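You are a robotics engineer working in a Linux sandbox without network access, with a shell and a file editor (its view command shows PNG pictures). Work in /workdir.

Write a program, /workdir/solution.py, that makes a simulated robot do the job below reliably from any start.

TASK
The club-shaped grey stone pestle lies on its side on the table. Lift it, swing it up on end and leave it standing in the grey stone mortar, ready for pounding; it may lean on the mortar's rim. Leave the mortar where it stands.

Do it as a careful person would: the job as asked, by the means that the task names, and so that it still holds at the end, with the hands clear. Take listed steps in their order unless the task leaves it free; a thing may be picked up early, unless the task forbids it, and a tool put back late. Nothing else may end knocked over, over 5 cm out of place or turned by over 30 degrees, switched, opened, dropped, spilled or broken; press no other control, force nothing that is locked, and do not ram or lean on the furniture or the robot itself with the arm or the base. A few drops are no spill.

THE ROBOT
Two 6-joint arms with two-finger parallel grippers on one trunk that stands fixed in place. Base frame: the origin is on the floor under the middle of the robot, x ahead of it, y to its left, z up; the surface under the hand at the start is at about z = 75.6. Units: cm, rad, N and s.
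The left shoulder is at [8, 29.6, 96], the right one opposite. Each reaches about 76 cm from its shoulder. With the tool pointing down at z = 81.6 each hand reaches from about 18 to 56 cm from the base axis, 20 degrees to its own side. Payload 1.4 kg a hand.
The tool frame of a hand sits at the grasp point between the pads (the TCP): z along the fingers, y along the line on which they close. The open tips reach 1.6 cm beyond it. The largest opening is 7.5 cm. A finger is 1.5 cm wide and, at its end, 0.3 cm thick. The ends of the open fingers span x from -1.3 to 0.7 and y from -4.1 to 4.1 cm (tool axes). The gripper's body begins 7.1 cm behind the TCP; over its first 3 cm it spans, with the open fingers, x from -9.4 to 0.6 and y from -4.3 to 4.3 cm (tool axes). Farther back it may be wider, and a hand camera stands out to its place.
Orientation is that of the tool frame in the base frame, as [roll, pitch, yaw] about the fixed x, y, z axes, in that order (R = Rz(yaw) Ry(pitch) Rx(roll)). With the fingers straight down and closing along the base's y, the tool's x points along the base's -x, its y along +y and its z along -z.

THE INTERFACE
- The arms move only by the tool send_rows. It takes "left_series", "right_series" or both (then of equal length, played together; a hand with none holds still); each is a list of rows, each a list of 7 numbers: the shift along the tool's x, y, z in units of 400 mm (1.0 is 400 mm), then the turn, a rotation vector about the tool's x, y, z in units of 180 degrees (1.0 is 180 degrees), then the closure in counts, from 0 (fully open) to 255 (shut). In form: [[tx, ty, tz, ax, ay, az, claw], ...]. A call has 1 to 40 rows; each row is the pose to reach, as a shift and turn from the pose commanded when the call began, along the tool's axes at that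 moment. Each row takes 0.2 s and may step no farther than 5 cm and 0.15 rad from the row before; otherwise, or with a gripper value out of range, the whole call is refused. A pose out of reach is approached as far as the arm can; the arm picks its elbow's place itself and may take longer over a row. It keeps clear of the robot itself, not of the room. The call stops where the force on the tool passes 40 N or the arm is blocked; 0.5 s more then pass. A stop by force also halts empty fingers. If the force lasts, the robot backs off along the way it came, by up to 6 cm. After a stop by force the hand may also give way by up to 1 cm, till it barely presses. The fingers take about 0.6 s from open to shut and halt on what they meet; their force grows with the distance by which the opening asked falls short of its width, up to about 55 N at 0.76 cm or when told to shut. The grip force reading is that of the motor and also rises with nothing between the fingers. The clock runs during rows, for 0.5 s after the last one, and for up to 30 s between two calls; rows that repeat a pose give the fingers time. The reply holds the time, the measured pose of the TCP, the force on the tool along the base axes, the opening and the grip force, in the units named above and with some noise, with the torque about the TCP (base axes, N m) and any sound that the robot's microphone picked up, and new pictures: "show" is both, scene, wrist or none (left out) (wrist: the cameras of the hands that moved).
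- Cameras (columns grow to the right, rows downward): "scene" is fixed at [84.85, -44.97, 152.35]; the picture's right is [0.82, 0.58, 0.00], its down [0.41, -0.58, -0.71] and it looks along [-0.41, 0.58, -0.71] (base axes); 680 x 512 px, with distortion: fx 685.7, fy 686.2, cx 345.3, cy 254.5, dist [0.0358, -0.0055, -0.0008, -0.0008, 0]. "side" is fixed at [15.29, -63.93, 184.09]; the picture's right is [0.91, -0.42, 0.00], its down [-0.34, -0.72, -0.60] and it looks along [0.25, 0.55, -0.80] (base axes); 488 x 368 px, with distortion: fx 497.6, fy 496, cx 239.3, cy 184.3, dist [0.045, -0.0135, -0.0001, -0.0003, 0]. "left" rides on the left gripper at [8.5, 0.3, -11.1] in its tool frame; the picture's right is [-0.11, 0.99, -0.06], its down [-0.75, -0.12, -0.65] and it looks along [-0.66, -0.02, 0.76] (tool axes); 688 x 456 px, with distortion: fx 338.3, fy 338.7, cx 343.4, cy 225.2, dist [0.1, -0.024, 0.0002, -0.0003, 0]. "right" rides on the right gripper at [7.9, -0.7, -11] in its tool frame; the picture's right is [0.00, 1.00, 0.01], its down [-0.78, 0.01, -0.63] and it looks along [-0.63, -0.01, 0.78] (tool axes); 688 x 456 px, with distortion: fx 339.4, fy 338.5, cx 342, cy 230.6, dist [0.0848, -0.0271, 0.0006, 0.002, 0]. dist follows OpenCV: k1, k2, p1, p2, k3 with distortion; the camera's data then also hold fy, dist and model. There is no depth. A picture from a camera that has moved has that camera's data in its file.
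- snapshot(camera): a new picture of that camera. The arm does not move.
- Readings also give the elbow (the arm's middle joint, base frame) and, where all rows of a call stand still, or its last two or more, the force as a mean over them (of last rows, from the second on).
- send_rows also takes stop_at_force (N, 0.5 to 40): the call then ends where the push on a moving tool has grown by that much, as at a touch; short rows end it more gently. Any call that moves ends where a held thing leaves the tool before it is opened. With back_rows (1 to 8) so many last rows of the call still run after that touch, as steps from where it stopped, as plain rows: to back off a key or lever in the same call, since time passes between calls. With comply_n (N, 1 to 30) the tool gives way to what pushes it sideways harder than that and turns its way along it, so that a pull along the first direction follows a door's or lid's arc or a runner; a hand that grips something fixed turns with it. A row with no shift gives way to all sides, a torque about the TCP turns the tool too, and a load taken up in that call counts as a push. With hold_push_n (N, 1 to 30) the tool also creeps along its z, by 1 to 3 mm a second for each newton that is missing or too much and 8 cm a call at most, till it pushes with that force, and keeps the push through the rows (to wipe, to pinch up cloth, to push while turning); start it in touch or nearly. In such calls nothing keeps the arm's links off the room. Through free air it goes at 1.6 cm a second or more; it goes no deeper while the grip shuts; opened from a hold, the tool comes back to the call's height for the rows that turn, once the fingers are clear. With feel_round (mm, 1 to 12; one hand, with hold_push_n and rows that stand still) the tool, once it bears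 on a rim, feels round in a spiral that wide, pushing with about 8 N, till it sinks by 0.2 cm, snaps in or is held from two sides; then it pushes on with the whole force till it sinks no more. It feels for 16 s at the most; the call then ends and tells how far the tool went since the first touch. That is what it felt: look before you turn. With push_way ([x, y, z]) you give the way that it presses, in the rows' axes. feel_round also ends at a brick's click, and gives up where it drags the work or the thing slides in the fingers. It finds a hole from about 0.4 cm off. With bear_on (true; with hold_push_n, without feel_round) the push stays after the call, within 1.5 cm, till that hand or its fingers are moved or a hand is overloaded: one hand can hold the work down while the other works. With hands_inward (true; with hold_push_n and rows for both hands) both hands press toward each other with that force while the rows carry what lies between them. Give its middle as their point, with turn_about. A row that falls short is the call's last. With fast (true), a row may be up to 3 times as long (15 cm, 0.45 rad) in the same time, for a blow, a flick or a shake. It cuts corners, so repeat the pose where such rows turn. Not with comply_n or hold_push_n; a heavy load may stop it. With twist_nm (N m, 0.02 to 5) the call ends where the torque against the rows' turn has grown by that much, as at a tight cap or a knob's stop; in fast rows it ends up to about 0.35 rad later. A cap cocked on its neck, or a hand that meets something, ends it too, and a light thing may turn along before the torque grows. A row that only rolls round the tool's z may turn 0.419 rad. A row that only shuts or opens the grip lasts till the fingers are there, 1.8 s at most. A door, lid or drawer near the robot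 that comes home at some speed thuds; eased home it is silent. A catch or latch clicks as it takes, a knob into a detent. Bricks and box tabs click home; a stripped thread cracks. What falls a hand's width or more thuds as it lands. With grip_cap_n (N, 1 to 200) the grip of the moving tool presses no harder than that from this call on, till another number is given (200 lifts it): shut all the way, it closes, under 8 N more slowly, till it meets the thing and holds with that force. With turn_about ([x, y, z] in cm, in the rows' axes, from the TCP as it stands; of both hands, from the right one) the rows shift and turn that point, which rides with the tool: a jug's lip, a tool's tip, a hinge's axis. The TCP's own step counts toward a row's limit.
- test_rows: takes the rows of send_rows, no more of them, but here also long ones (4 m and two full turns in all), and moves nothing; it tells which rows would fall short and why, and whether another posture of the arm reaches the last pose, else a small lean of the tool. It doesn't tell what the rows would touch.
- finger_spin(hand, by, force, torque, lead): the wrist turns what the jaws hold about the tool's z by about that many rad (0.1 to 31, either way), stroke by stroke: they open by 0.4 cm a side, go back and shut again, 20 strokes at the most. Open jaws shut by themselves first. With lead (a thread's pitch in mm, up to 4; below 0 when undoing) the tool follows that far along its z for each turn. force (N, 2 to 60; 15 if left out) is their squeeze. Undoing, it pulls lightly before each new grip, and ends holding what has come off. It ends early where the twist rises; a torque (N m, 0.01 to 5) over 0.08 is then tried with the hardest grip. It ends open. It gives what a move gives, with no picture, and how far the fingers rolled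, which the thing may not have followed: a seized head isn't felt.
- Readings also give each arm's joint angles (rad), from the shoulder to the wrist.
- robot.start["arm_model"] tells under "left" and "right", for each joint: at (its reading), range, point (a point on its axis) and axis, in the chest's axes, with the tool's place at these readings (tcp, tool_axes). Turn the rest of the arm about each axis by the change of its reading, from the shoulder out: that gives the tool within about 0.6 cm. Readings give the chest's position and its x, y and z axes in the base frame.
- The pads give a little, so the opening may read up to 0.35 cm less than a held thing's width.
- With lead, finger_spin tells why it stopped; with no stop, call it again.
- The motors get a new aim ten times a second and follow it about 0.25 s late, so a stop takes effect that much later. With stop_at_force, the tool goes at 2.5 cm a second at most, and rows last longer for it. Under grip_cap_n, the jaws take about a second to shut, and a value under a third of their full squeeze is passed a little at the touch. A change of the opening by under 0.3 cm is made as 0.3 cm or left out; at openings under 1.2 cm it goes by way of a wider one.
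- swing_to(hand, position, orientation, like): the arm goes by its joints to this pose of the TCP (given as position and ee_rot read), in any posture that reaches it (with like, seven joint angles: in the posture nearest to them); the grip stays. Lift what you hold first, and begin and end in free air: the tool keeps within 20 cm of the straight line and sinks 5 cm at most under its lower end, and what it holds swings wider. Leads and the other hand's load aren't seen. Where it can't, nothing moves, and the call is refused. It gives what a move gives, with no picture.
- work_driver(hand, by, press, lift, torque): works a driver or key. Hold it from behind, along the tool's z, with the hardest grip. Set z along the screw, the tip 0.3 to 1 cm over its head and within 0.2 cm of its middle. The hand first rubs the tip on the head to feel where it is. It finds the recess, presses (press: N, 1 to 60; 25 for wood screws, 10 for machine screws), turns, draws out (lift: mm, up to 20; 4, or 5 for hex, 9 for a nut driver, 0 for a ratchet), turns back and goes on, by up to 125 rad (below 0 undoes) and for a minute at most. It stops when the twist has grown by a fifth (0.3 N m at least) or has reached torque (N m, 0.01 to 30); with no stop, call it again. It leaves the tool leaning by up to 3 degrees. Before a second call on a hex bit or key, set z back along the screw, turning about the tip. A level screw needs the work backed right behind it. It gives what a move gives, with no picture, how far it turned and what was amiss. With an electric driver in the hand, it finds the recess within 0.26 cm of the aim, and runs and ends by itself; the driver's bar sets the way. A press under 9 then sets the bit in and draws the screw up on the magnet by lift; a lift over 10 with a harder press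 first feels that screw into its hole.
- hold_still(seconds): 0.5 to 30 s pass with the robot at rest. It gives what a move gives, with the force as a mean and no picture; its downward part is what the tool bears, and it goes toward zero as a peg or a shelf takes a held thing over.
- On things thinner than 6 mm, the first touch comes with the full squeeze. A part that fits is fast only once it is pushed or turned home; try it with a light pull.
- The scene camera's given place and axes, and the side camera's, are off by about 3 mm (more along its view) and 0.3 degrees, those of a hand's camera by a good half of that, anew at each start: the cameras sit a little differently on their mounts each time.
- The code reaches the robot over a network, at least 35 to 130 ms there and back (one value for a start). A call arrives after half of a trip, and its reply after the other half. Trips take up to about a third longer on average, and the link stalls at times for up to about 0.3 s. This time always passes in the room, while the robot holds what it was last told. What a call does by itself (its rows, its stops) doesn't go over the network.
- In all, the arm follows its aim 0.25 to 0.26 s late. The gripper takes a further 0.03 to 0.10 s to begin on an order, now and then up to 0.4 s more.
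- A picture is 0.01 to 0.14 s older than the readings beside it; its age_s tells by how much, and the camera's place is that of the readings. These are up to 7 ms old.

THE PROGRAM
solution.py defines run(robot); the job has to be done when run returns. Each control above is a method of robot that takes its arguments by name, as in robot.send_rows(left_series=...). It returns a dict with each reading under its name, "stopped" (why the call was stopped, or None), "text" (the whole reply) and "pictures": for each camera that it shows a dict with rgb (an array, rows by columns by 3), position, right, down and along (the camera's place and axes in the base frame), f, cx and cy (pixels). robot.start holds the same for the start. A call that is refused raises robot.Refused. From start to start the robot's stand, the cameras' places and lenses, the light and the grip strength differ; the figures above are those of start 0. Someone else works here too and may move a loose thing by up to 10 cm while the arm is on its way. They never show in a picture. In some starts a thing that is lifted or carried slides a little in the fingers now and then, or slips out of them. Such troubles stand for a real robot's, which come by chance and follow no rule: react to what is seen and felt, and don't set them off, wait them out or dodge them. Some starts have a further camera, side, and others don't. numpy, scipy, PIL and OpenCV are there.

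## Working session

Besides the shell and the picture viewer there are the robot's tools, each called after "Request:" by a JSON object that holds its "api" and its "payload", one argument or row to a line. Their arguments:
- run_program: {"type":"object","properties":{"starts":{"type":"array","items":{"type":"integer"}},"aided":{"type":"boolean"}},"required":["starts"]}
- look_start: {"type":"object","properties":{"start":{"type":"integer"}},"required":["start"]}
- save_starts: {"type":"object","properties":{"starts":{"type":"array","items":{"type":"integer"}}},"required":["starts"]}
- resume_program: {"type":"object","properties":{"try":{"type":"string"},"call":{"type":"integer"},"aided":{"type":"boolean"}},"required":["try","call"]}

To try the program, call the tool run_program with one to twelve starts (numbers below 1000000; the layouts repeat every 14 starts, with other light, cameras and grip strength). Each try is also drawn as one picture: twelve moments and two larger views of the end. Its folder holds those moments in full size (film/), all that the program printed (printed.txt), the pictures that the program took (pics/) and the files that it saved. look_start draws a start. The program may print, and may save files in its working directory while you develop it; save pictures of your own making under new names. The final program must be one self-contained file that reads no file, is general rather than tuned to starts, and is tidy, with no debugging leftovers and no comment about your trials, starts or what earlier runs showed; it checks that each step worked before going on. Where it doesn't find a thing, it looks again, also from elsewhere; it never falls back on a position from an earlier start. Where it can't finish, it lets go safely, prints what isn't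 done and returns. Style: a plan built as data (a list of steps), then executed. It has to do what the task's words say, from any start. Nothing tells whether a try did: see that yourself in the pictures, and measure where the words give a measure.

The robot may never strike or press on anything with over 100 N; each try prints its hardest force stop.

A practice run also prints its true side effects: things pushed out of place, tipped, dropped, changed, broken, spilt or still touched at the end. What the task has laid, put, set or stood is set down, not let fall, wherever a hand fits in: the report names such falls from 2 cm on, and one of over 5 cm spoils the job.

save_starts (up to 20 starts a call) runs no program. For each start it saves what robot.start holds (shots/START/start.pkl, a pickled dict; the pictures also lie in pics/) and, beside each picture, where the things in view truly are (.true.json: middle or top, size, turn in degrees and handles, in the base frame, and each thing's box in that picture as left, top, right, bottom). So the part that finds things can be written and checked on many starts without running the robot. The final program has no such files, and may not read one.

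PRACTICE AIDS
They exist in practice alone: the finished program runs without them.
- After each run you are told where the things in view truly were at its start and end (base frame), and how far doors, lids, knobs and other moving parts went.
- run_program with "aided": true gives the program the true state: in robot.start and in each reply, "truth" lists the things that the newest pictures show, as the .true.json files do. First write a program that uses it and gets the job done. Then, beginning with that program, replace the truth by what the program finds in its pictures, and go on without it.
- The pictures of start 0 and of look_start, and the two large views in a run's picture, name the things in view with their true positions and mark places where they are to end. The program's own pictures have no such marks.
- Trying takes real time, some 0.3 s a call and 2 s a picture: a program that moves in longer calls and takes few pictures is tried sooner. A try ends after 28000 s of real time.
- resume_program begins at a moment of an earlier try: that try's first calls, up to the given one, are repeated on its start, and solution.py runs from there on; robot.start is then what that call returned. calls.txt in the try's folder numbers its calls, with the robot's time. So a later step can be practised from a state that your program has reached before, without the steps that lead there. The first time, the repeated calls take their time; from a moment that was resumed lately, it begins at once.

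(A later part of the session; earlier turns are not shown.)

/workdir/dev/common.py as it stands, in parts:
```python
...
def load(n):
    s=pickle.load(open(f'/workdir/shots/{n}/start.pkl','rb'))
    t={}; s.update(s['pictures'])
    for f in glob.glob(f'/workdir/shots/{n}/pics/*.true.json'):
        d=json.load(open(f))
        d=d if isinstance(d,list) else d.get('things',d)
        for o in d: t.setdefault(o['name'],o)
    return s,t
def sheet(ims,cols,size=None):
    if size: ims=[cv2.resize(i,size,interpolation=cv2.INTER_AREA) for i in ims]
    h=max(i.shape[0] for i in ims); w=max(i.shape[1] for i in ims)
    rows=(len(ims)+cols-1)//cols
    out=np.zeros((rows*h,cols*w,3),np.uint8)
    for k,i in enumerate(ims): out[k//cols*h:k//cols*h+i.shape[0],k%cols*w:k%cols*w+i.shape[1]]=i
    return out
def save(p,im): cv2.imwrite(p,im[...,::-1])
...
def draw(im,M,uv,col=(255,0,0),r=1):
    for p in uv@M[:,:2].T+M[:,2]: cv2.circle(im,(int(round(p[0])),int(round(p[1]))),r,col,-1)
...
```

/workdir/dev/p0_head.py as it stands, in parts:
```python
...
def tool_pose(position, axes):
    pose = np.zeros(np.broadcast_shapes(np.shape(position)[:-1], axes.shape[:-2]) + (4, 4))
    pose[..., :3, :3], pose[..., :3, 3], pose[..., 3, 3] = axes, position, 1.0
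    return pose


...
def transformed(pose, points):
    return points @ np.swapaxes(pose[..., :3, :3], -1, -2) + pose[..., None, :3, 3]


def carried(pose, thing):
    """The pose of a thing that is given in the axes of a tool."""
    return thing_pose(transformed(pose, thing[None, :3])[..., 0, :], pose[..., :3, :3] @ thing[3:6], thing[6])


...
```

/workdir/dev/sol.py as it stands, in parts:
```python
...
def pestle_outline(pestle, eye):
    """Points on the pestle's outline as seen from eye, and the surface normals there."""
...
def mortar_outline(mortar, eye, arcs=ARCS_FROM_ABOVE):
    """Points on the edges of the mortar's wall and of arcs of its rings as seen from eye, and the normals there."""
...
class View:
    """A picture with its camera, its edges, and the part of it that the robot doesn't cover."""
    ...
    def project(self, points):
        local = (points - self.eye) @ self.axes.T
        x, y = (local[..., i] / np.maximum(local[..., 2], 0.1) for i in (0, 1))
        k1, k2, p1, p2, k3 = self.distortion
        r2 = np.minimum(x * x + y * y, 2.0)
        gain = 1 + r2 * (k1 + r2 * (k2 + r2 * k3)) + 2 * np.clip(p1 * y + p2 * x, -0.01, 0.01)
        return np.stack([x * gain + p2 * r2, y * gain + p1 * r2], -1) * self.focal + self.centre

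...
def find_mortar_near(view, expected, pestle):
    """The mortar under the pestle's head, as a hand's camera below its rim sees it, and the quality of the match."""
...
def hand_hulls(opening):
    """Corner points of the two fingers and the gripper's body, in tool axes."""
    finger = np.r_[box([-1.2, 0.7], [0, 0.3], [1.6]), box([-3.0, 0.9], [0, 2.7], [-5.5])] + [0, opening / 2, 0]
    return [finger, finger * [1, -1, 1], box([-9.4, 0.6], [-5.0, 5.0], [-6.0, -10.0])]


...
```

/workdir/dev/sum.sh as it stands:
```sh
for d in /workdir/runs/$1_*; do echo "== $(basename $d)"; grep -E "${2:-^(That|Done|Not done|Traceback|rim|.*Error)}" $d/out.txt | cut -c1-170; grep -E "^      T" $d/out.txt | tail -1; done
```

Request:
{"api": "run_program", "payload": {
  "starts": [0,3,8,1,2,4],
  "aided": true
}}

```text
start 0: the program ran to its end; ended at 170 s after 108 calls; force stops 0; side effects: none; picture: runs/007_start0/film.png
truly, at the start (base frame, cm): pestle middle [57.8, 18.0, 77.3], turned -84.0 degrees; stone mortar middle [60.8, 1.6, 80.0], turned -76.0 degrees; spring roll middle [60.4, -21.4, 77.3], turned -123.0 degrees; spring roll middle [58.9, -18.0, 77.3], turned -130.0 degrees; dinner plate middle [62.3, -21.3, 76.6], turned -125.0 degrees; spring roll middle [63.7, -21.9, 77.3], turned -126.0 degrees; spring roll middle [65.7, -24.6, 77.3], turned -119.0 degrees; spring roll wrapper middle [69.6, -51.1, 77.3], its own corners [[59.8, -44.2, 77.3], [62.7, -60.9, 77.3], [79.4, -58.1, 77.3], [76.5, -41.3, 77.3]], 100% lying open; rolling board middle [69.6, -51.1, 76.5], turned -84.0 degrees; garlic clove middle [70.4, -5.9, 76.0], turned -53.0 degrees
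truly, at the end (base frame, cm): pestle middle [57.4, 3.7, 85.2], turned -118.0 degrees; stone mortar middle [60.8, 1.6, 80.0], turned -76.0 degrees; spring roll middle [58.9, -18.0, 77.3], turned -130.0 degrees; spring roll middle [60.4, -21.4, 77.3], turned -123.0 degrees

start 3: the program ran to its end; ended at 170 s after 103 calls; force stops 0; side effects: none; picture: runs/007_start3/film.png
truly, at the start (base frame, cm): pestle middle [61.2, -0.6, 77.3], turned -94.0 degrees; stone mortar middle [60.3, -17.2, 80.0], turned -76.0 degrees
truly, at the end (base frame, cm): pestle middle [57.1, -14.7, 85.0], turned -126.0 degrees; stone mortar middle [60.2, -17.2, 80.0], turned -76.0 degrees; spring roll middle [60.2, -36.6, 77.3], turned -108.0 degrees

start 8: the program ran to its end; ended at 176 s after 109 calls; force stops 0; side effects: none; picture: runs/007_start8/film.png
truly, at the start (base frame, cm): pestle middle [63.2, 17.1, 78.5], turned -83.0 degrees; stone mortar middle [65.9, 0.1, 81.2], turned -85.0 degrees; spring roll middle [79.6, -20.0, 78.5], turned -137.0 degrees; spring roll middle [78.9, -16.3, 78.5], turned -144.0 degrees; spring roll wrapper middle [76.3, -51.8, 78.5], its own corners [[66.4, -45.1, 78.5], [69.6, -61.8, 78.5], [86.3, -58.6, 78.5], [83.1, -41.9, 78.5]], 100% lying open; rolling board middle [76.3, -51.8, 77.6], turned -83.0 degrees; dinner plate middle [81.4, -20.3, 77.8], turned -139.0 degrees
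truly, at the end (base frame, cm): pestle middle [63.6, 0.8, 84.8], turned -137.0 degrees; stone mortar middle [65.9, 0.2, 81.2], turned -85.0 degrees

start 1: the program ran to its end; ended at 209 s after 118 calls; force stops 0; side effects: none; picture: runs/007_start1/film.png
truly, at the start (base frame, cm): pestle middle [59.4, 4.9, 77.9], turned -89.0 degrees; stone mortar middle [58.9, -10.2, 80.7], turned -100.0 degrees; spring roll middle [65.3, -40.2, 78.0], turned -49.0 degrees; spring roll middle [68.8, -39.3, 78.0], turned -42.0 degrees; spring roll middle [69.8, -36.0, 78.0], turned -45.0 degrees; dinner plate middle [69.1, -37.4, 77.3], turned -44.0 degrees; garlic clove middle [69.9, -20.1, 76.7], turned -58.0 degrees; spring roll middle [72.8, -34.5, 78.0], turned -38.0 degrees; spring roll wrapper middle [65.1, -65.1, 77.9], its own corners [[55.9, -57.3, 77.9], [57.3, -74.2, 77.9], [74.3, -72.8, 77.9], [72.9, -55.9, 77.9]], 100% lying open; rolling board middle [65.1, -65.1, 77.1], turned -89.0 degrees
truly, at the end (base frame, cm): pestle middle [55.9, -7.4, 85.8], turned -123.0 degrees; stone mortar middle [58.9, -10.2, 80.7], turned -100.0 degrees

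start 2: the program ran to its end; ended at 220 s after 76 calls; force stops 0; side effects: none; picture: runs/007_start2/film.png
truly, at the start (base frame, cm): pestle middle [65.1, 12.3, 78.6], turned -85.0 degrees; stone mortar middle [67.6, -4.3, 81.3], turned -67.0 degrees; spring roll middle [69.1, -21.9, 78.7], turned -129.0 degrees; spring roll middle [70.7, -25.3, 78.7], turned -122.0 degrees; dinner plate middle [72.6, -25.2, 78.0], turned -124.0 degrees; spring roll middle [74.1, -25.7, 78.7], turned -125.0 degrees; spring roll middle [76.1, -28.4, 78.7], turned -118.0 degrees; garlic clove middle [77.2, -11.9, 77.4], turned -54.0 degrees
truly, at the end (base frame, cm): pestle middle [65.1, 12.3, 78.6], turned -85.0 degrees; stone mortar middle [67.6, -4.3, 81.3], turned -67.0 degrees

start 4: the program ran to its end; ended at 260 s after 146 calls; force stops 0; side effects: pestle was dropped, not set down; picture: runs/007_start4/film.png
truly, at the start (base frame, cm): pestle middle [60.3, 6.7, 78.0], turned -87.0 degrees; stone mortar middle [60.7, -8.7, 80.7], turned -90.0 degrees; spring roll middle [68.3, -35.4, 78.0], turned -51.0 degrees; spring roll middle [71.9, -34.5, 78.0], turned -44.0 degrees; dinner plate middle [72.2, -32.7, 77.3], turned -46.0 degrees; spring roll middle [73.0, -31.3, 78.0], turned -47.0 degrees; garlic clove middle [71.9, -17.8, 76.7], turned -56.0 degrees; spring roll middle [76.1, -29.9, 78.0], turned -40.0 degrees; mango chunk middle [78.6, 15.3, 78.2], turned 161.0 degrees; small speckled bowl middle [80.1, 14.8, 78.9], turned -79.0 degrees
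truly, at the end (base frame, cm): pestle middle [58.5, -7.3, 84.4], turned -116.0 degrees; stone mortar middle [60.5, -8.6, 80.7], turned -91.0 degrees
```

```bash
cd /workdir/dev; sh sum.sh 007 | awk '!s[$0]++'; grep -A45 "lower it to" ../runs/007_start8/out.txt | cut -c1-160; head -40 ../runs/007_start2/out.txt | cut -c1-160
```

```text
== 007_start0
rim [ 0.47 -0.72  1.36 -0.03  0.01 -0.    0.  ] [ 0.73  2.15 17.75  2.27  0.16]
rim [ 0.41 -0.9   1.46 -0.04  0.01 -0.    0.  ] [ 0.75  0.5  20.2   0.21  0.05]
rim [ 0.44 -0.93  1.49 -0.04  0.02 -0.    0.  ] [ 0.76  0.48 19.86  0.16  0.05]
rim [ 0.4  -0.9   1.48 -0.04  0.01 -0.    0.  ] [ 0.76  0.38 20.38  0.42  0.07]
Done: the pestle stands in the mortar and leans by 23 degrees.
      T 108 side [[57.4, 3.7, 85.2], -118.0, 23] [60.8, 1.6, 80.0]
== 007_start1
rim [-0.12 -0.3  -0.01 -0.02 -0.03 -0.    0.  ] [ 0.62  2.37 19.4   1.76  0.73]
rim [ 0.1  -0.57  0.14 -0.05 -0.02 -0.    0.  ] [ 0.59  0.55 19.2   0.89  0.53]
rim [-0.1  -0.51  0.02 -0.03 -0.02 -0.    0.  ] [ 0.63  0.58 20.36  0.37  0.66]
rim [-0.1  -0.41 -0.03 -0.03 -0.03 -0.    0.  ] [ 0.63  0.61 20.65  0.67  0.69]
rim [-0.04 -0.54  0.04 -0.04 -0.02 -0.    0.  ] [ 0.63  0.55 20.17  0.18  0.65]
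Done: the pestle stands in the mortar and leans by 28 degrees.
      T 117 right [[55.9, -7.4, 85.8], -123.0, 27] [58.9, -10.2, 80.7]
== 007_start2
That didn't work: the pestle doesn't lie where it was seen
That didn't work: the pestle or the mortar is out of reach
Not done: the pestle isn't seen standing in the mortar (the pestle or the mortar is out of reach).
      T 75 right [[65.1, 12.3, 78.6], -85.0, 92] [67.6, -4.3, 81.3]
== 007_start3
rim [ 2.41 -0.8   0.07  0.01  0.02 -0.    0.  ] [ 0.62 -0.25 17.72  2.58 -0.61]
rim [ 2.78 -0.96  0.23  0.02  0.03 -0.    0.  ] [ 0.59 -0.72 18.77  1.26 -0.81]
Done: the pestle stands in the mortar and leans by 30 degrees.
      T 103 side [[57.1, -14.7, 85.0], -126.0, 30] [60.2, -17.2, 80.0]
== 007_start4
That didn't work: stopped in row 6 (left hand): the held thing left the tool; the commanded pose is now the measured one
rim [ 2.81  0.46 -1.61 -0.   -0.07 -0.    0.  ] [ 0.64  2.3  31.29 11.57  1.71]
That didn't work: the pestle's head isn't on the mortar's floor
That didn't work: the left hand is held back
Not done: the pestle isn't seen standing in the mortar (the left hand is held back).
      T 141 left [[58.0, -8.2, 86.4], -125.0, 36] [60.5, -8.6, 80.7]
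== 007_start8
rim [-0.28 -0.72  0.94 -0.01 -0.01 -0.    0.  ] [ 0.68  2.5  19.24  1.25  1.22]
rim [-0.1  -1.11  1.28 -0.03  0.01 -0.    0.  ] [ 0.67  0.79 19.27  0.76  0.95]
rim [-0.13 -1.07  1.25 -0.03  0.   -0.    0.  ] [ 0.66  0.76 19.54  0.46  0.99]
rim [-0.18 -1.01  1.19 -0.02 -0.   -0.    0.  ] [ 0.64  0.81 20.23  0.27  1.03]
rim [-0.15 -0.99  1.25 -0.02 -0.   -0.    0.  ] [ 0.65  0.77 20.2   0.21  1.02]
rim [-0.21 -1.01  1.19 -0.02 -0.   -0.    0.  ] [ 0.65  0.8  20.22  0.39  1.03]
That didn't work: the pestle stays away from the rim
      T 102 left [[62.4, 2.4, 86.4], -121.0, 25] [65.9, 0.1, 81.2]
lower it to the mortar's floor
      T 72 scene [[64.2, 2.6, 96.8], -122.0, 21] [65.9, 0.1, 81.2]
      T 73 side [[64.2, 2.6, 96.8], -122.0, 21] [65.9, 0.1, 81.2]
mortar [66.05  0.73 76.59  0.    0.    1.    1.01] 2.0 0.4839049109388416 0.48408465639084075
      . 74 lower_in/settle/move 121.4 l [62.56, 2.43, 100.67] lead [ 0.46 -0.43  4.37] F [-0.5, 1.3, -3.6] 2.72  
      . 75 lower_in/move 124.6 l [62.41, 2.49, 92.53] lead [ 0.59 -0.42  3.78] F [-3.8, 1.5, 0.1] 2.72  
      . 76 lower_in/touch_down/move 125.8 l [62.46, 2.58, 92.07] lead [ 0.67 -0.5   3.84] F [-2.1, 0.4, -1.0] 2.72  
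      . 77 lower_in/touch_down/move 126.9 l [62.41, 2.55, 91.48] lead [ 0.8  -0.55  4.03] F [1.5, -0.3, -1.8] 2.72  
      . 78 lower_in/touch_down/move 128.1 l [62.41, 2.53, 90.94] lead [ 0.92 -0.58  4.17] F [-3.5, 0.7, -1.6] 2.72  
      . 79 lower_in/touch_down/move 129.2 l [62.5, 2.43, 90.72] lead [ 0.96 -0.51  3.99] F [-3.7, 2.6, -0.8] 2.72  
      . 80 lower_in/touch_down/move 130.4 l [62.62, 2.38, 90.67] lead [ 0.88 -0.39  3.64] F [-4.4, 2.8, -0.8] 2.72  
      . 81 lower_in/touch_down/move 131.5 l [62.7, 2.38, 90.62] lead [ 0.8  -0.39  3.29] F [-4.4, 2.1, -0.7] 2.72  
      . 82 lower_in/touch_down/relax 135.5 l [62.67, 2.35, 90.49] lead [ 0.03  0.03 -0.07] F [-1.5, -0.3, 0.4] 2.72  
      . 83 lower_in/touch_down/move 136.6 l [62.68, 2.39, 90.47] lead [-0.11  0.14 -0.45] F [-0.1, -1.0, -1.3] 2.72  
      . 84 lower_in/touch_down/move 137.8 l [62.66, 2.35, 90.44] lead [-0.09  0.18 -0.82] F [-0.8, 0.1, 1.3] 2.72  
      . 85 lower_in/touch_down/relax 139.1 l [62.74, 2.28, 90.35] lead [-0.08  0.07 -1.13] F [-4.2, 2.7, 4.3] 2.72  
      . 86 lower_in/touch_down/relax 141.1 l [62.74, 2.26, 90.46] lead [ 0.    0.02 -0.11] F [-2.3, -0.1, 1.1] 2.72  
lean it on the rim
      T 87 left [[64.2, 1.9, 86.5], -122.0, 23] [65.9, 0.1, 81.2]
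rim [-0.28 -0.72  0.94 -0.01 -0.01 -0.    0.  ] [ 0.68  2.5  19.24  1.25  1.22]
      . 88 lean_on_rim/move 143.3 l [60.87, 2.61, 90.4] lead [-0.54 -0.05 -0.12] F [5.6, -3.0, -2.3] 2.72  
      . 89 lean_on_rim/relax 144.8 l [60.9, 2.67, 90.37] lead [-0.03 -0.06  0.03] F [-0.1, 0.0, -1.0] 2.72  
      T 90 left [[62.5, 2.5, 86.4], -121.0, 24] [65.9, 0.1, 81.2]
rim [-0.1  -1.11  1.28 -0.03  0.01 -0.    0.  ] [ 0.67  0.79 19.27  0.76  0.95]
      . 91 lean_on_rim/move 146.4 l [60.73, 2.51, 90.39] lead [-0.47 -0.19 -0.05] F [7.1, -2.8, -1.1] 2.72  
      . 92 lean_on_rim/relax 148.0 l [60.78, 2.6, 90.38] lead [-0.05 -0.09  0.01] F [2.3, -1.8, -1.1] 2.72  
      T 93 left [[62.5, 2.4, 86.4], -121.0, 25] [65.9, 0.1, 81.2]
rim [-0.13 -1.07  1.25 -0.03  0.   -0.    0.  ] [ 0.66  0.76 19.54  0.46  0.99]
      . 94 lean_on_rim/move 149.4 l [60.7, 2.51, 90.39] lead [-0.49 -0.25 -0.04] F [7.5, -3.0, -1.7] 2.72  
      . 95 lean_on_rim/relax 151.0 l [60.78, 2.6, 90.35] lead [-0.08 -0.09  0.04] F [-0.9, -0.2, -0.5] 2.72  
      T 96 left [[62.4, 2.4, 86.4], -121.0, 25] [65.9, 0.1, 81.2]
rim [-0.18 -1.01  1.19 -0.02 -0.   -0.    0.  ] [ 0.64  0.81 20.23  0.27  1.03]
      . 97 lean_on_rim/move 152.4 l [60.73, 2.53, 90.4] lead [-0.55 -0.25 -0.01] F [7.8, -1.2, -1.2] 2.72  
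      . 98 lean_on_rim/relax 154.0 l [60.76, 2.62, 90.39] lead [-0.03 -0.09  0.01] F [2.4, -1.1, -2.4] 2.72  
      T 99 left [[62.4, 2.4, 86.4], -121.0, 25] [65.9, 0.1, 81.2]
rim [-0.15 -0.99  1.25 -0.02 -0.   -0.    0.  ] [ 0.65  0.77 20.2   0.21  1.02]
      . 100 lean_on_rim/move 155.4 l [60.69, 2.52, 90.38] lead [-0.45 -0.25  0.02] F [4.7, -1.9, -1.4] 2.72  
      . 101 lean_on_rim/relax 156.9 l [60.76, 2.6, 90.35] lead [-0.07 -0.08  0.03] F [-1.2, 0.0, -0.6] 2.72  
      T 102 left [[62.4, 2.4, 86.4], -121.0, 25] [65.9, 0.1, 81.2]
rim [-0.21 -1.01  1.19 -0.02 -0.   -0.    0.  ] [ 0.65  0.8  20.22  0.39  1.03]
      . 103 lean_on_rim/move 158.3 l [60.7, 2.52, 90.38] lead [-0.52 -0.22  0.  ] F [5.8, -2.7, -1.4] 2.72  
      . 104 lean_on_rim/relax 159.9 l [60.75, 2.6, 90.36] lead [-0.05 -0.08  0.02] F [0.7, 0.1, -0.4] 2.72  
That didn't work: the pestle stays away from the rim
take the pestle back
      . 105 retrace/travel/settle/move 161.2 l [62.4, 2.05, 90.43] lead [0.29 0.13 0.05] F [-8.1, 3.9, 2.1] 2.72  
      . 106 retrace/travel/settle/move 163.8 l [62.11, 3.19, 95.22] lead [ 0.98 -0.33  5.77] F [-5.5, 1.2, -6.1] 2.72  
draw the hand back
      . 1 park/travel/settle/move 3.0 l [22.28, 31.55, 95.01] lead [-0.27 -0.04 -0.02] F [2.6, 0.7, 0.3] 7.51  
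draw the hand back
      . 2 park/travel/settle/move 6.0 r [22.33, -31.49, 95.06] lead [-0.32  0.   -0.07] F [2.6, 0.9, 2.4] 7.51  
find the mortar and the pestle
      T 3 scene [[65.1, 12.3, 78.6], -85.0, 92] [67.6, -4.3, 81.3]
      T 4 side [[65.1, 12.3, 78.6], -85.0, 92] [67.6, -4.3, 81.3]
survey None [67.97 -3.81 77.01  0.    0.    1.    1.01] 0.8004151035136546 [65.43 12.79 78.58  1.    0.08 -0.04  1.  ]
fetch left [-1.2  0.7] [49.   13.5  78.73  0.34  0.94 -0.04  1.  ] left
draw the other hand back
reach over the pestle
      . 5 reach/travel/settle/move 19.4 l [59.73, 12.58, 86.51] lead [ 0.25 -0.22 -0.4 ] F [-1.6, 1.7, 0.2] 7.51  
      T 6 scene [[65.1, 12.3, 78.6], -85.0, 92] [67.6, -4.3, 81.3]
      T 7 side [[65.1, 12.3, 78.6], -85.0, 92] [67.6, -4.3, 81.3]
mortar [68.83 -2.85 76.    0.    0.    1.    1.02] 1.3089844 0.3150770248342939 0.46597593094343404
      T 8 left [[65.1, 12.3, 78.6], -85.0, 92] [67.6, -4.3, 81.3]
sight [65.16 11.43 78.91  1.    0.09 -0.04  1.  ] 0.5147414985862008
      . 9 reach/settle/move 23.2 l [64.33, 11.0, 82.52] lead [-0.11  0.11 -0.65] F [-13.7, 5.2, 0.3] 7.51  
      . 10 reach/settle/move 24.4 l [63.89, 11.27, 81.9] lead [-0.04  0.17 -0.28] F [3.2, -0.5, 0.1] 7.51  
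grip the pestle
      . 11 take/set_fingers 26.0 l [63.9, 11.39, 81.81] lead [-0.05  0.05 -0.19] F [1.9, -0.2, 0.3] 6.07  
      T 12 left [[65.1, 12.3, 78.6], -85.0, 92] [67.6, -4.3, 81.3]
sight [65.76 11.75 78.91  0.99  0.09 -0.07  1.  ] 0.41558485736716755
That didn't work: the pestle doesn't lie where it was seen
draw the hand back
      . 13 park/rise/settle/move 28.9 l [63.92, 11.33, 89.36] lead [-0.07  0.11 -0.55] F [-15.0, 5.8, -1.9] 6.07  
      . 14 park/travel/settle/move 34.7 l [22.11, 31.71, 94.5] lead [-0.17 -0.09 -0.06] F [3.8, -0.5, 1.6] 6.07  
draw the hand back
find the mortar and the pestle
      T 15 scene [[65.1, 12.3, 78.6], -85.0, 92] [67.6, -4.3, 81.3]
      T 16 side [[65.1, 12.3, 78.6], -85.0, 92] [67.6, -4.3, 81.3]
survey None [67.97 -3.81 77.01  0.    0.    1.    1.01] 0.4716730453450896 [65.41 12.79 78.58  1.    0.08 -0.04  1.  ]
      . 17 survey/lookout_views/travel/settle/move 44.1 l [33.84, 24.13, 107.91] lead [-0.01 -0.22  0.03] F [-1.4, 0.4, -0.3] 6.07  
      T 18 left [[65.1, 12.3, 78.6], -85.0, 92] [67.6, -4.3, 81.3]
      . 19 survey/lookout_views/park/travel/settle/move 47.2 l [22.07, 31.19, 95.03] lead [-0.07  0.1  -0.01] F [2.6, -0.2, 2.3] 6.07  
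survey left [70.05 -6.65 76.    0.    0.    1.    1.05] 0.664802519784435 [64.41 13.64 78.75  1.    0.09 -0.04  1.04]
fetch left [-1.2   0.66] [49.   13.5  78.8   0.34  0.94 -0.04  1.04] left
draw the other hand back
reach over the pestle
      . 20 reach/travel/settle/move 56.8 l [59.01, 13.31, 86.7] lead [ 0.11 -0.04 -0.4 ] F [-7.0, 3.8, 0.0] 6.07  
```

```bash
cd /workdir/dev; sh sum.sh 007 '^(hold|sight)' | cut -c1-100 | grep -v "^      T" | awk '/^==/{n=0} n++<13'; grep -n -B9 -A3 "held thing" ../runs/007_start4/out.txt | cut -c1-150 | head -30; grep -E "^      T .* left|^[a-z]+ (it|the)|^fetch|^survey" ../runs/007_start4/out.txt | cut -c1-120 | tail -42
```

```text
== 007_start0
sight [57.63 17.67 78.04  1.    0.09 -0.01  0.98] 0.67065133859349
sight [57.44 17.91 78.26  1.    0.09 -0.02  0.96] 0.7614223522987327
hold [-1.51  0.01  0.01 -0.96 -0.01  0.26  0.99] [-1.48  0.27] 0.6256907264193594
hold [-1.38  0.03  0.14 -0.94 -0.    0.34  0.99] [-1.37  0.35] 0.6963114877542234
sight [52.14 20.06 77.65  0.18  0.98 -0.03  0.99] 0.782192376400898
sight [52.01 20.47 76.93  0.18  0.98 -0.06  1.  ] 0.7195560428701666
hold [ 2.1   0.04  2.   -0.92 -0.01 -0.39  0.99] [ 2.76 -0.41] 0.7036981350415841
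hold [ 2.75  0.08  1.79 -0.89 -0.01 -0.45  0.99] [ 3.31 -0.46] 0.7207351323651272
hold [ 2.74  0.04  1.79 -0.89 -0.01 -0.45  0.99] [ 3.3  -0.47] 0.7505970143658378
hold [ 2.76  0.03  1.83 -0.89 -0.01 -0.45  0.99] [ 3.33 -0.47] 0.764089619801822
== 007_start1
sight [58.48  4.41 78.69  1.   -0.01 -0.05  0.97] 0.6312882745096707
sight [59.74  4.51 78.26  1.   -0.   -0.06  1.  ] 0.5716475507485902
hold [-3.78 -0.24  2.35 -0.78 -0.02  0.63  0.99] [-4.45  0.68] 0.36024447434148876
hold [-0.81 -0.23 -0.36 -0.78 -0.04  0.63  0.99] [-0.42  0.68] 0.47956421401537824
sight [49.44 10.96 78.4   0.3   0.95 -0.03  1.  ] 0.6644229655126095
sight [49.21 10.98 78.06  0.3   0.95 -0.02  1.01] 0.7051224061214234
hold [ 2.63 -0.4   1.1  -0.92 -0.   -0.38  0.99] [ 2.87 -0.39] 0.7353754727638276
hold [ 3.06 -0.4   1.12 -0.9  -0.   -0.44  0.99] [ 3.26 -0.45] 0.7223512022280625
hold [ 2.24 -0.47  1.38 -0.92  0.   -0.38  0.99] [ 2.62 -0.39] 0.7251965523781192
hold [ 2.31 -0.44  1.39 -0.92 -0.   -0.38  0.99] [ 2.69 -0.39] 0.7565620821598498
== 007_start2
sight [65.16 11.43 78.91  1.    0.09 -0.04  1.  ] 0.5147414985862008
sight [65.76 11.75 78.91  0.99  0.09 -0.07  1.  ] 0.41558485736716755
sight [65.88 11.41 78.46  1.    0.09 -0.04  1.04] 0.5797891418461601
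sight [67.37 11.74 78.31  0.99  0.09 -0.08  1.05] 0.4063223210473443
== 007_start3
sight [61.24 -0.61 76.72  1.   -0.07 -0.05  1.02] 0.5984721152394571
sight [61.95 -0.43 76.92  1.   -0.07 -0.07  1.02] 0.5968798208866369
hold [-2.78 -0.03  1.97 -0.65 -0.02  0.76  1.01] [-3.28  0.86] 0.23232638769059452
hold [ 0.   -0.14  0.21 -0.74 -0.01  0.67  1.01] [-0.14  0.74] 0.427314129191247
sight [42.42  2.86 77.52  0.64  0.76 -0.07  1.01] 0.7752557006145828
sight [42.33  2.83 77.55  0.65  0.76 -0.05  1.01] 0.7840651280649128
hold [ 2.87 -0.17  1.46 -0.91 -0.01 -0.41  1.01] [ 3.19 -0.42] 0.7140116684884039
hold [ 3.49 -0.08  1.31 -0.87  0.02 -0.49  1.01] [ 3.65 -0.51] 0.7374704646973502
hold [ 2.87 -0.09  1.6  -0.9   0.01 -0.44  1.01] [ 3.26 -0.46] 0.8102177612131036
hold [ 2.83 -0.11  1.6  -0.9   0.01 -0.44  1.01] [ 3.22 -0.46] 0.7237883216804532
== 007_start4
sight [60.06  7.37 76.93  0.99  0.01 -0.1   1.02] 0.5537774048753731
sight [59.69  6.91 77.79  0.99 -0.01 -0.11  1.01] 0.5627628447675852
sight [59.71  7.48 76.93  0.99  0.06 -0.09  1.01] 0.6028658106392817
sight [59.78  7.33 77.42  0.99  0.05 -0.11  1.02] 0.6012957375057522
hold [-0.78  0.2   0.76 -0.84  0.01  0.55  1.01] [-1.06  0.58] 0.45403155594375494
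hold [-0.82  0.14  0.84 -0.84  0.    0.55  1.01] [-1.14  0.58] 0.5452853314272775
sight [41.14 14.37 78.17  0.5   0.86 -0.09  1.01] 0.7262159156413025
sight [41.1  14.26 78.64  0.5   0.86 -0.07  1.01] 0.8072593305983723
hold [ 1.77  0.13  1.8  -0.95 -0.   -0.32  1.01] [ 2.24 -0.32] 0.6642405935399822
hold [ 2.76  0.2   1.68 -0.9   0.   -0.44  1.01] [ 3.2  -0.46] 0.6483313934921606
hold [ 2.19  0.15  1.83 -0.92  0.   -0.39  1.01] [ 2.72 -0.4 ] 0.6837766065660866
hold [ 1.74  0.14  2.01 -0.93  0.   -0.36  1.01] [ 2.33 -0.37] 0.6387350026918219
== 007_start8
sight [62.9  16.67 79.33  0.99  0.12 -0.01  0.99] 0.5913562588812047
sight [62.9  16.88 79.27  0.99  0.12 -0.02  0.99] 0.66459081831655
hold [-1.    0.11  0.2  -0.88  0.01  0.48  0.99] [-0.98  0.5 ] 0.5181719116557694
hold [-1.    0.06  0.55 -0.86 -0.    0.51  0.99] [-1.15  0.53] 0.5358969425609601
sight [51.96 20.09 78.58  0.17  0.98 -0.06  1.  ] 0.6415210064998005
sight [51.83 20.38 78.48  0.17  0.98 -0.04  1.  ] 0.7384467572676581
hold [ 2.76  0.04  1.67 -0.88 -0.   -0.47  0.99] [ 3.24 -0.49] 0.6468427622434861
hold [ 2.19  0.    1.83 -0.91 -0.01 -0.41  0.99] [ 2.77 -0.42] 0.7635610777842965
hold [ 1.96 -0.02  1.86 -0.92 -0.01 -0.38  0.99] [ 2.54 -0.39] 0.7525167564488718
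hold [ 1.87 -0.03  1.86 -0.92 -0.01 -0.38  0.99] [ 2.45 -0.39] 0.7340312215063208
30-      . 19 take/touch_down/move 35.8 l [58.4, 6.9, 77.85] lead [-0.15  0.1  -0.93] F [-5.8, 3.2, 2.1] 6.06  
31-      . 20 take/touch_down/move 37.0 l [58.4, 6.9, 77.82] lead [-0.07  0.12 -1.3 ] F [-3.2, 1.4, 4.3] 6.06  
32-      . 21 take/touch_down/move 38.3 l [58.42, 6.96, 77.78] lead [-0.09  0.06 -1.66] F [2.6, -2.6, 5.5] 6.06  
33-      . 22 take/touch_down/relax 39.7 l [58.44, 6.97, 77.74] lead [-0.02 -0.01 -2.02] F [0.3, -1.4, 6.1] 6.06  
34-      . 23 take/touch_down/relax 42.5 l [58.43, 6.9, 77.83] lead [ 0.01  0.07 -0.09] F [0.8, -1.2, 0.4] 6.06  
35-felt 76.05118988936046
36-      . 24 take/set_fingers 44.8 l [58.48, 6.87, 77.83] lead [-0.04  0.1  -0.09] F [5.0, -2.6, 1.2] 3.45  
37-lift the pestle
38-      . 25 lift/settle/move 46.8 l [57.0, 7.49, 78.51] lead [ 1.44 -0.52  2.73] F [9.2, -5.8, -6.2] 3.45  
39:      . 26 lift/settle/move 49.1 l [59.38, 6.22, 83.01] lead [0.54 0.13 1.05] F [-0.1, 0.2, -0.4] 0.0 stopped in row 6 (left hand): the held thing 
40:That didn't work: stopped in row 6 (left hand): the held thing left the tool; the commanded pose is now the measured one
41-open the fingers
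42-      . 27 let_go/set_fingers 52.4 l [59.38, 6.16, 83.09] lead [ 0.    0.06 -0.08] F [-4.0, 2.1, -0.9] 6.0  
43-draw the hand back
      T 12 left [[60.3, 6.7, 78.0], -87.0, 92] [60.7, -8.7, 80.7]
lift the pestle
open the fingers
draw the hand back
draw the hand back
find the mortar and the pestle
survey None [59.74 -8.04 75.99  0.    0.    1.    1.01] 0.7842717668729924 [59.03  7.38 77.67  0.99  0.11 -0.04  1.01]
fetch left [-1.2   0.56] [41.5  15.   77.73  0.5   0.87 -0.04  1.01] left
draw the other hand back
      T 35 left [[60.0, 6.7, 78.0], -84.0, 92] [60.7, -8.7, 80.7]
grip the pestle
      T 39 left [[60.0, 6.7, 78.0], -84.0, 92] [60.7, -8.7, 80.7]
lift the pestle
      T 52 left [[59.8, 7.0, 80.6], -84.0, 91] [60.7, -8.7, 80.7]
carry the pestle nearer
      T 55 left [[41.5, 14.3, 81.2], -27.0, 92] [60.7, -8.7, 80.7]
lay the pestle down
draw the other hand back
      T 74 left [[41.6, 14.4, 78.0], -27.0, 92] [60.7, -8.7, 80.7]
grip the pestle
      T 77 left [[41.6, 14.4, 78.0], -27.0, 92] [60.7, -8.7, 80.7]
lift the pestle
      T 88 left [[41.5, 14.8, 81.1], -27.0, 91] [60.7, -8.7, 80.7]
swing the pestle up on end
      T 93 left [[45.8, -1.2, 90.1], -127.0, 25] [60.7, -8.7, 80.7]
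raise it above the rim
      T 96 left [[45.8, -1.3, 100.2], -123.0, 18] [60.7, -8.7, 80.7]
bring it over the mortar
      T 101 left [[55.9, -7.3, 99.4], -124.0, 22] [60.7, -8.7, 80.7]
lower it to the mortar's floor
lean it on the rim
      T 141 left [[58.0, -8.2, 86.4], -125.0, 36] [60.5, -8.6, 80.7]
take the pestle back
take the pestle back
take the pestle back
take the pestle back
take the pestle back
take the pestle back
take the pestle back
lay the pestle down
draw the hand back
draw the hand back
```

```bash
cd /workdir/dev; export OMP_NUM_THREADS=1 OPENBLAS_NUM_THREADS=1; cat >> common.py <<'E'
def wrist_shots(d,want):
    """yield (index, tag, picture, tool pose, opening, state before, state after, truth)"""
    import sol; from scipy.spatial.transform import Rotation
    L=pickle.load(open(f'/workdir/runs/{d}/log.pkl','rb')); r=L[0][1]; T={}
    for i,(tag,rep,st) in enumerate(L):
        if 'left_position' in rep: r=rep
        tr=rep.get('truth') or []
        for o in (tr.get('things', []) if isinstance(tr, dict) else tr): T[o['name']]=o
        for h in ('left','right'):
            if i and want in tag and h in rep.get('pictures',{}):
                P=sol.tool_pose(np.array(r[h+'_position']),Rotation.from_euler('xyz',r[h+'_ee_rot']).as_matrix())
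                yield i,tag,rep['pictures'][h],P,r[h+'_gripper_width'],st,L[min(i+1,len(L)-1)][2],dict(T)
def wview(p,P,w,g=1.6):
    import sol
    return sol.View(p,[sol.transformed(P,x) for x in sol.hand_hulls(w)],g)
def bright(im): return np.uint8(255*(im/255.)**0.55)
E
cat > t1.py <<'E'
from common import *; import sol
ims=[]
for d,want,ks in (('007_start2','sight_grasp',(0,1)),('007_start4','sight_grasp',(1,)),('007_start1','check_hold',(0,)),('007_start3','check_hold',(0,)),('007_start4','check_hold',(0,5)),('007_start8','check_hold',(2,5))):
    S=list(wrist_shots(d,want))
    for k in ks:
        i,tag,p,P,w,st,st2,T=S[k]; v=wview(p,P,w); im=bright(p['rgb'])
        pe=st2['pestle'] if want=='sight_grasp' else sol.carried(P,st2['grip'])
        draw(im,np.eye(3)[:2],v.project(sol.pestle_outline(pe,v.eye)[0]),(0,255,0),r=2); ims.append(im)
save('a.png',sheet(ims,3,(550,365)))
E
python t1.py
```

```text
(no output)
```

View /workdir/dev/a.png

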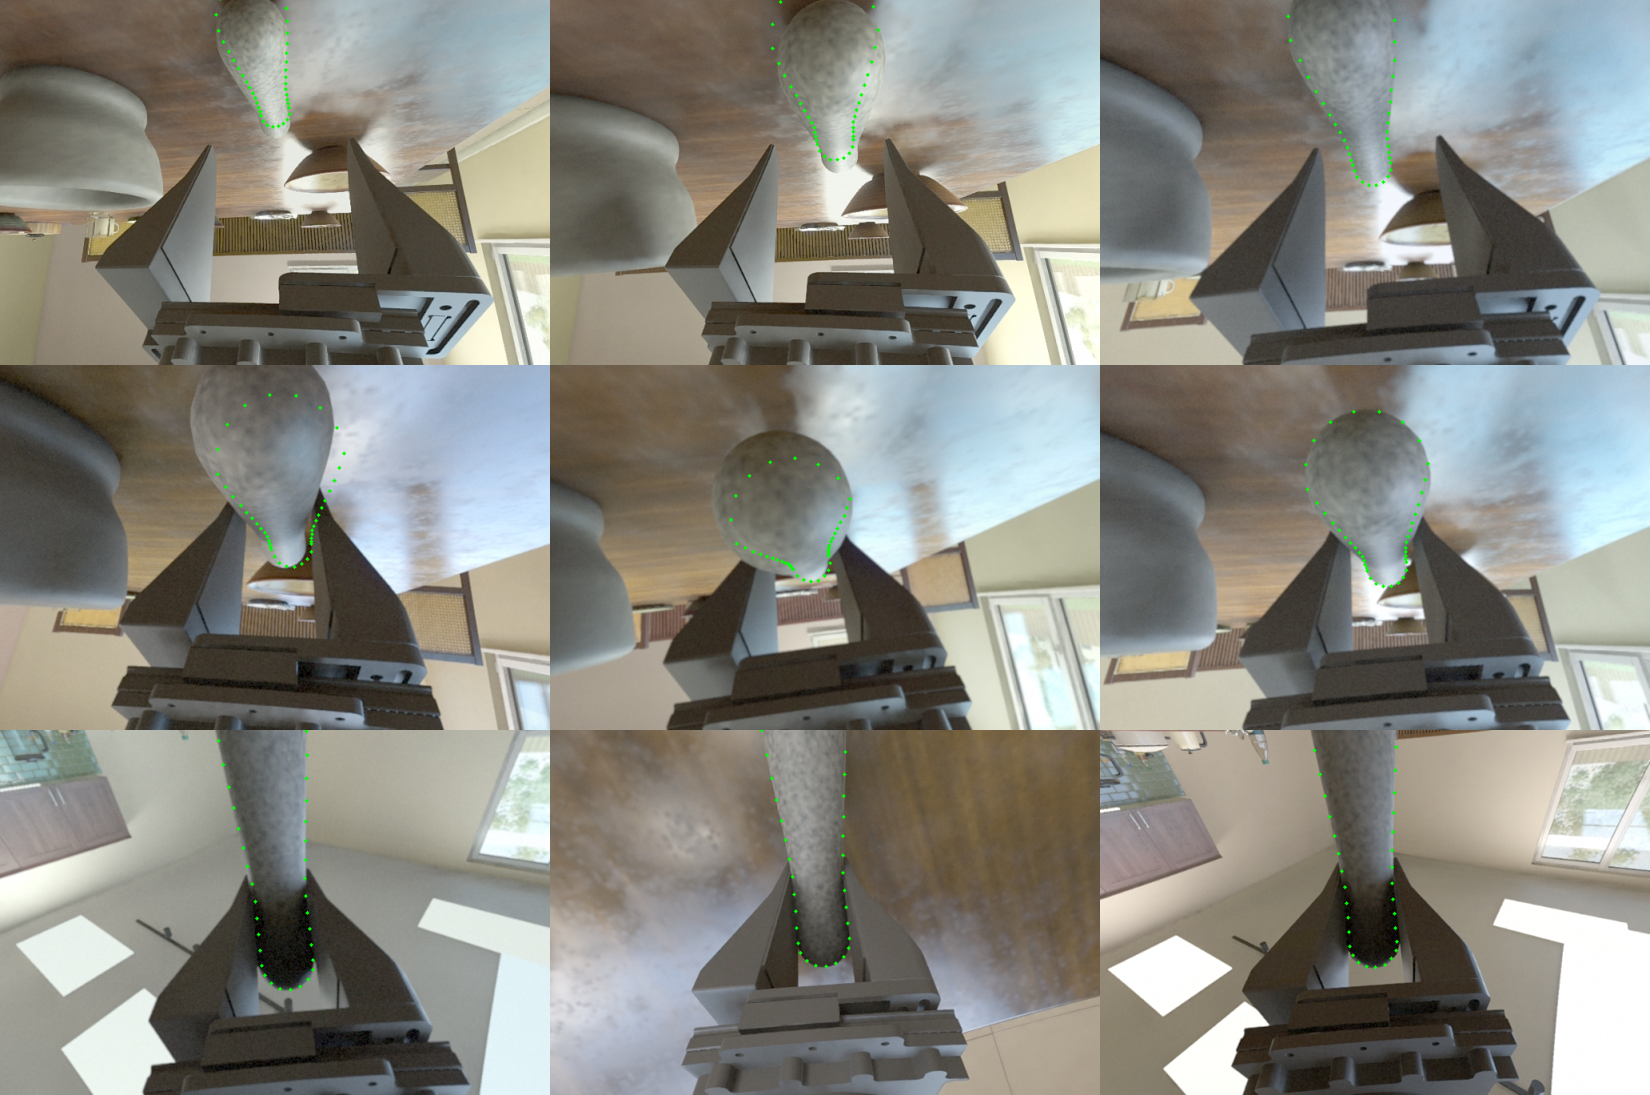

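```bash
cd /workdir/dev; export OMP_NUM_THREADS=1 OPENBLAS_NUM_THREADS=1; cat > t1.py <<'E'
from common import *; import sol
ims=[]
for d in ('007_start3','007_start4','007_start1'):
    i,tag,p,P,w,st,st2,T=next(wrist_shots(d,'lean_on_rim')); v=wview(p,P,w); im=bright(p['rgb']); pe=sol.carried(P,st['grip'])
    m,q=sol.find_mortar_near(v,st['mortar'],pe); print(st['mortar'],T['stone mortar']['centre'],T['pestle']['centre'],T['pestle']['tilt'],pe[:3])
    draw(im,np.eye(3)[:2],v.project(sol.mortar_outline(m,v.eye,sol.ARCS_FROM_BELOW)[0]),r=2)
    draw(im,np.eye(3)[:2],v.project(sol.pestle_outline(pe,v.eye)[0]),(0,255,0),r=2); ims.append(im)
save('a.png',sheet(ims,3,(550,365)))
E
python t1.py; grep -A50 "lower it to" ../runs/007_start4/out.txt | cut -c7-140 | sed 's/lower_in.touch_down//' | awk 'NR<8 || NR%2==0'; grep -A26 "lower it to" ../runs/007_start3/out.txt | cut -c7-140| sed 's/lower_in.touch_down//'
```

```text
[ 59.6927685  -17.26081765  75.5035581    0.           0.
   1.           1.00637066] [60.3, -17.2, 80.0] [57.5, -15.7, 85.4] 18 [ 58.0739565  -16.05457171  84.86094435]
[59.92276866 -8.1990002  76.2818798   0.          0.          1.
  1.01066986] [60.5, -8.6, 80.7] [58.0, -8.2, 86.4] 36 [60.26136068 -8.18104402 85.67752549]
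[ 59.2385925  -10.01487917  75.9346961    0.           0.
   1.           1.00360499] [58.9, -10.2, 80.7] [57.6, -8.3, 85.9] 25 [57.76966064 -8.79359326 86.39719403]
it to the mortar's floor
T 102 scene [[55.9, -7.3, 99.4], -124.0, 22] [60.7, -8.7, 80.7]
T 103 side [[55.9, -7.3, 99.4], -124.0, 22] [60.7, -8.7, 80.7]
 [59.92 -8.2  76.28  0.    0.    1.    1.01] 2.0 0.5583703340450712 0.5566797816206651
. 104 lower_in/settle/move 183.8 l [56.64, -6.11, 100.89] lead [ 0.45 -0.26  3.95] F [1.0, -0.8, 0.3] 2.76  
. 105 lower_in/settle/move 185.0 l [56.44, -5.94, 100.28] lead [ 0.46 -0.23  4.07] F [-2.7, 0.9, -1.5] 2.76  
. 106 lower_in/move 188.2 l [56.33, -5.81, 91.89] lead [ 0.58 -0.33  3.75] F [-0.8, 0.0, -0.6] 2.76  
. 107 /move 189.5 l [56.32, -5.8, 91.29] lead [ 0.71 -0.44  3.95] F [-2.5, 0.4, -2.6] 2.76  
. 109 /move 191.9 l [56.47, -5.93, 90.45] lead [ 0.77 -0.56  3.99] F [-3.3, 2.5, -1.5] 2.76  
. 111 /move 194.4 l [56.55, -5.9, 90.04] lead [ 0.58 -0.63  3.6 ] F [-3.4, 1.3, -1.0] 2.76  
. 113 /move 196.9 l [56.54, -5.92, 89.82] lead [ 0.49 -0.62  3.02] F [-2.3, 1.1, -0.4] 2.76  
. 115 /move 199.3 l [56.57, -5.96, 89.59] lead [ 0.37 -0.56  2.45] F [-4.4, 2.4, 1.6] 2.76  
. 117 /move 201.9 l [56.56, -5.99, 89.46] lead [ 0.26 -0.48  1.78] F [-1.3, 0.9, -0.6] 2.76  
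. 119 /move 205.9 l [56.59, -6.0, 89.26] lead [-0.18  0.09 -0.4 ] F [1.5, -0.9, -1.6] 2.76  
. 121 /relax 208.6 l [56.74, -5.95, 88.77] lead [-0.12 -0.01 -0.71] F [0.6, 0.2, 1.6] 2.76  
. 123 /move 211.1 l [56.73, -5.99, 88.69] lead [-0.4   0.07 -1.43] F [0.2, -0.9, 1.5] 2.76  
. 125 /move 213.9 l [56.99, -6.03, 87.87] lead [-0.82  0.16 -1.41] F [8.6, -6.1, -4.5] 2.76  
. 127 /relax 217.0 l [57.34, -6.11, 86.78] lead [-0.37  0.06 -1.12] F [-1.1, 1.3, 1.8] 2.76  
. 129 /move 219.5 l [57.13, -6.14, 86.92] lead [-1.05  0.29 -2.06] F [7.4, -4.3, -1.5] 2.76  
. 131 /move 222.9 l [57.1, -6.31, 86.85] lead [-1.08  0.49 -2.79] F [7.2, -2.9, -3.2] 2.76  
. 133 /relax 226.2 l [57.7, -6.43, 86.36] lead [-0.58  0.19 -3.1 ] F [-4.1, 3.2, 7.0] 2.76  
. 135 /move 228.9 l [57.23, -6.38, 86.79] lead [-1.36  0.66 -4.33] F [1.9, -1.0, 1.8] 2.76  
. 137 /move 232.7 l [57.35, -6.46, 86.66] lead [-1.56  0.96 -5.  ] F [3.3, -3.5, -0.3] 2.76  
. 139 /relax 236.6 l [58.29, -6.99, 86.92] lead [-0.94  0.54 -6.06] F [-12.6, 8.2, 18.3] 2.76  
t on the rim
2.81  0.46 -1.61 -0.   -0.07 -0.    0.  ] [ 0.64  2.3  31.29 11.57  1.71]
he pestle back
. 143 retrace/travel/settle/move 247.2 l [55.85, -5.12, 94.86] lead [ 0.74 -0.94  5.77] F [-0.7, 0.9, -6.3] 2.76  
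idn't work: the left hand is held back
it to the mortar's floor
T 74 scene [[57.1, -16.1, 98.3], -131.0, 17] [60.3, -17.2, 80.0]
T 75 side [[57.1, -16.1, 98.3], -131.0, 17] [60.3, -17.2, 80.0]
 [ 59.69 -17.26  75.5    0.     0.     1.     1.01] 2.0 0.6590351052564278 0.6585424027206879
. 76 lower_in/settle/move 125.7 l [57.27, -15.04, 100.79] lead [ 0.75 -0.29  4.34] F [-2.9, 1.6, -3.6] 2.75  
. 77 lower_in/move 129.1 l [57.0, -14.83, 92.57] lead [ 0.96 -0.42  3.75] F [-0.3, -0.2, -0.7] 2.75  
. 78 /move 130.3 l [57.05, -14.8, 91.42] lead [ 1.12 -0.57  4.5 ] F [-3.2, 2.4, -3.0] 2.75  
. 79 /move 131.5 l [57.24, -14.91, 91.27] lead [ 1.08 -0.61  4.25] F [-3.3, 2.7, -1.9] 2.75  
. 80 /move 132.7 l [57.19, -14.9, 90.52] lead [ 1.1  -0.66  4.6 ] F [-5.7, 4.6, -2.3] 2.75  
. 81 /move 133.8 l [57.2, -14.96, 90.22] lead [ 1.11 -0.65  4.5 ] F [-3.8, 2.7, -1.8] 2.75  
. 82 /move 135.0 l [57.22, -14.93, 89.93] lead [ 1.1  -0.68  4.39] F [-3.8, 3.3, -1.9] 2.75  
. 83 /move 136.2 l [57.28, -15.0, 89.78] lead [ 1.03 -0.63  4.14] F [-2.6, 2.2, -1.4] 2.75  
. 84 /move 137.5 l [57.38, -15.01, 89.69] lead [ 0.85 -0.57  3.83] F [-2.6, 2.1, -2.5] 2.75  
. 85 /move 138.6 l [57.36, -15.0, 89.47] lead [ 0.87 -0.58  3.65] F [-1.0, 1.2, -1.1] 2.75  
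. 86 /move 139.8 l [57.27, -14.98, 89.07] lead [ 0.81 -0.55  3.65] F [1.6, -2.8, -2.4] 2.75  
. 87 /move 141.0 l [57.14, -14.88, 88.63] lead [ 0.88 -0.62  3.69] F [-1.9, 2.0, -2.1] 2.75  
. 88 /move 142.2 l [57.09, -14.89, 88.09] lead [ 1.   -0.69  3.83] F [-3.1, 2.7, -0.9] 2.75  
. 89 /move 143.3 l [57.29, -14.98, 87.97] lead [ 0.92 -0.66  3.55] F [-7.3, 5.7, 2.0] 2.75  
. 90 /move 144.5 l [57.3, -15.09, 87.98] lead [ 0.82 -0.52  3.14] F [-4.9, 4.1, -0.1] 2.75  
. 91 /move 145.7 l [57.33, -15.12, 87.96] lead [ 0.79 -0.49  2.76] F [-3.3, 1.5, -0.2] 2.75  
. 92 /relax 149.3 l [57.25, -15.19, 87.86] lead [ 0.08  0.07 -0.1 ] F [1.8, -2.1, -0.6] 2.75  
. 93 /relax 150.4 l [57.25, -15.2, 87.89] lead [ 0.    0.01 -0.03] F [0.9, -2.4, -2.3] 2.75  
t on the rim
T 94 left [[57.5, -15.7, 85.4], -131.0, 18] [60.3, -17.2, 80.0]
2.41 -0.8   0.07  0.01  0.02 -0.    0.  ] [ 0.62 -0.25 17.72  2.58 -0.61]
. 95 lean_on_rim/move 152.3 l [57.53, -14.6, 87.75] lead [ 0.64  0.52 -0.05] F [0.2, -1.1, 0.9] 2.75  
. 96 lean_on_rim/relax 154.1 l [57.45, -14.66, 87.78] lead [ 0.08  0.06 -0.03] F [4.6, -3.5, -2.4] 2.75  
```

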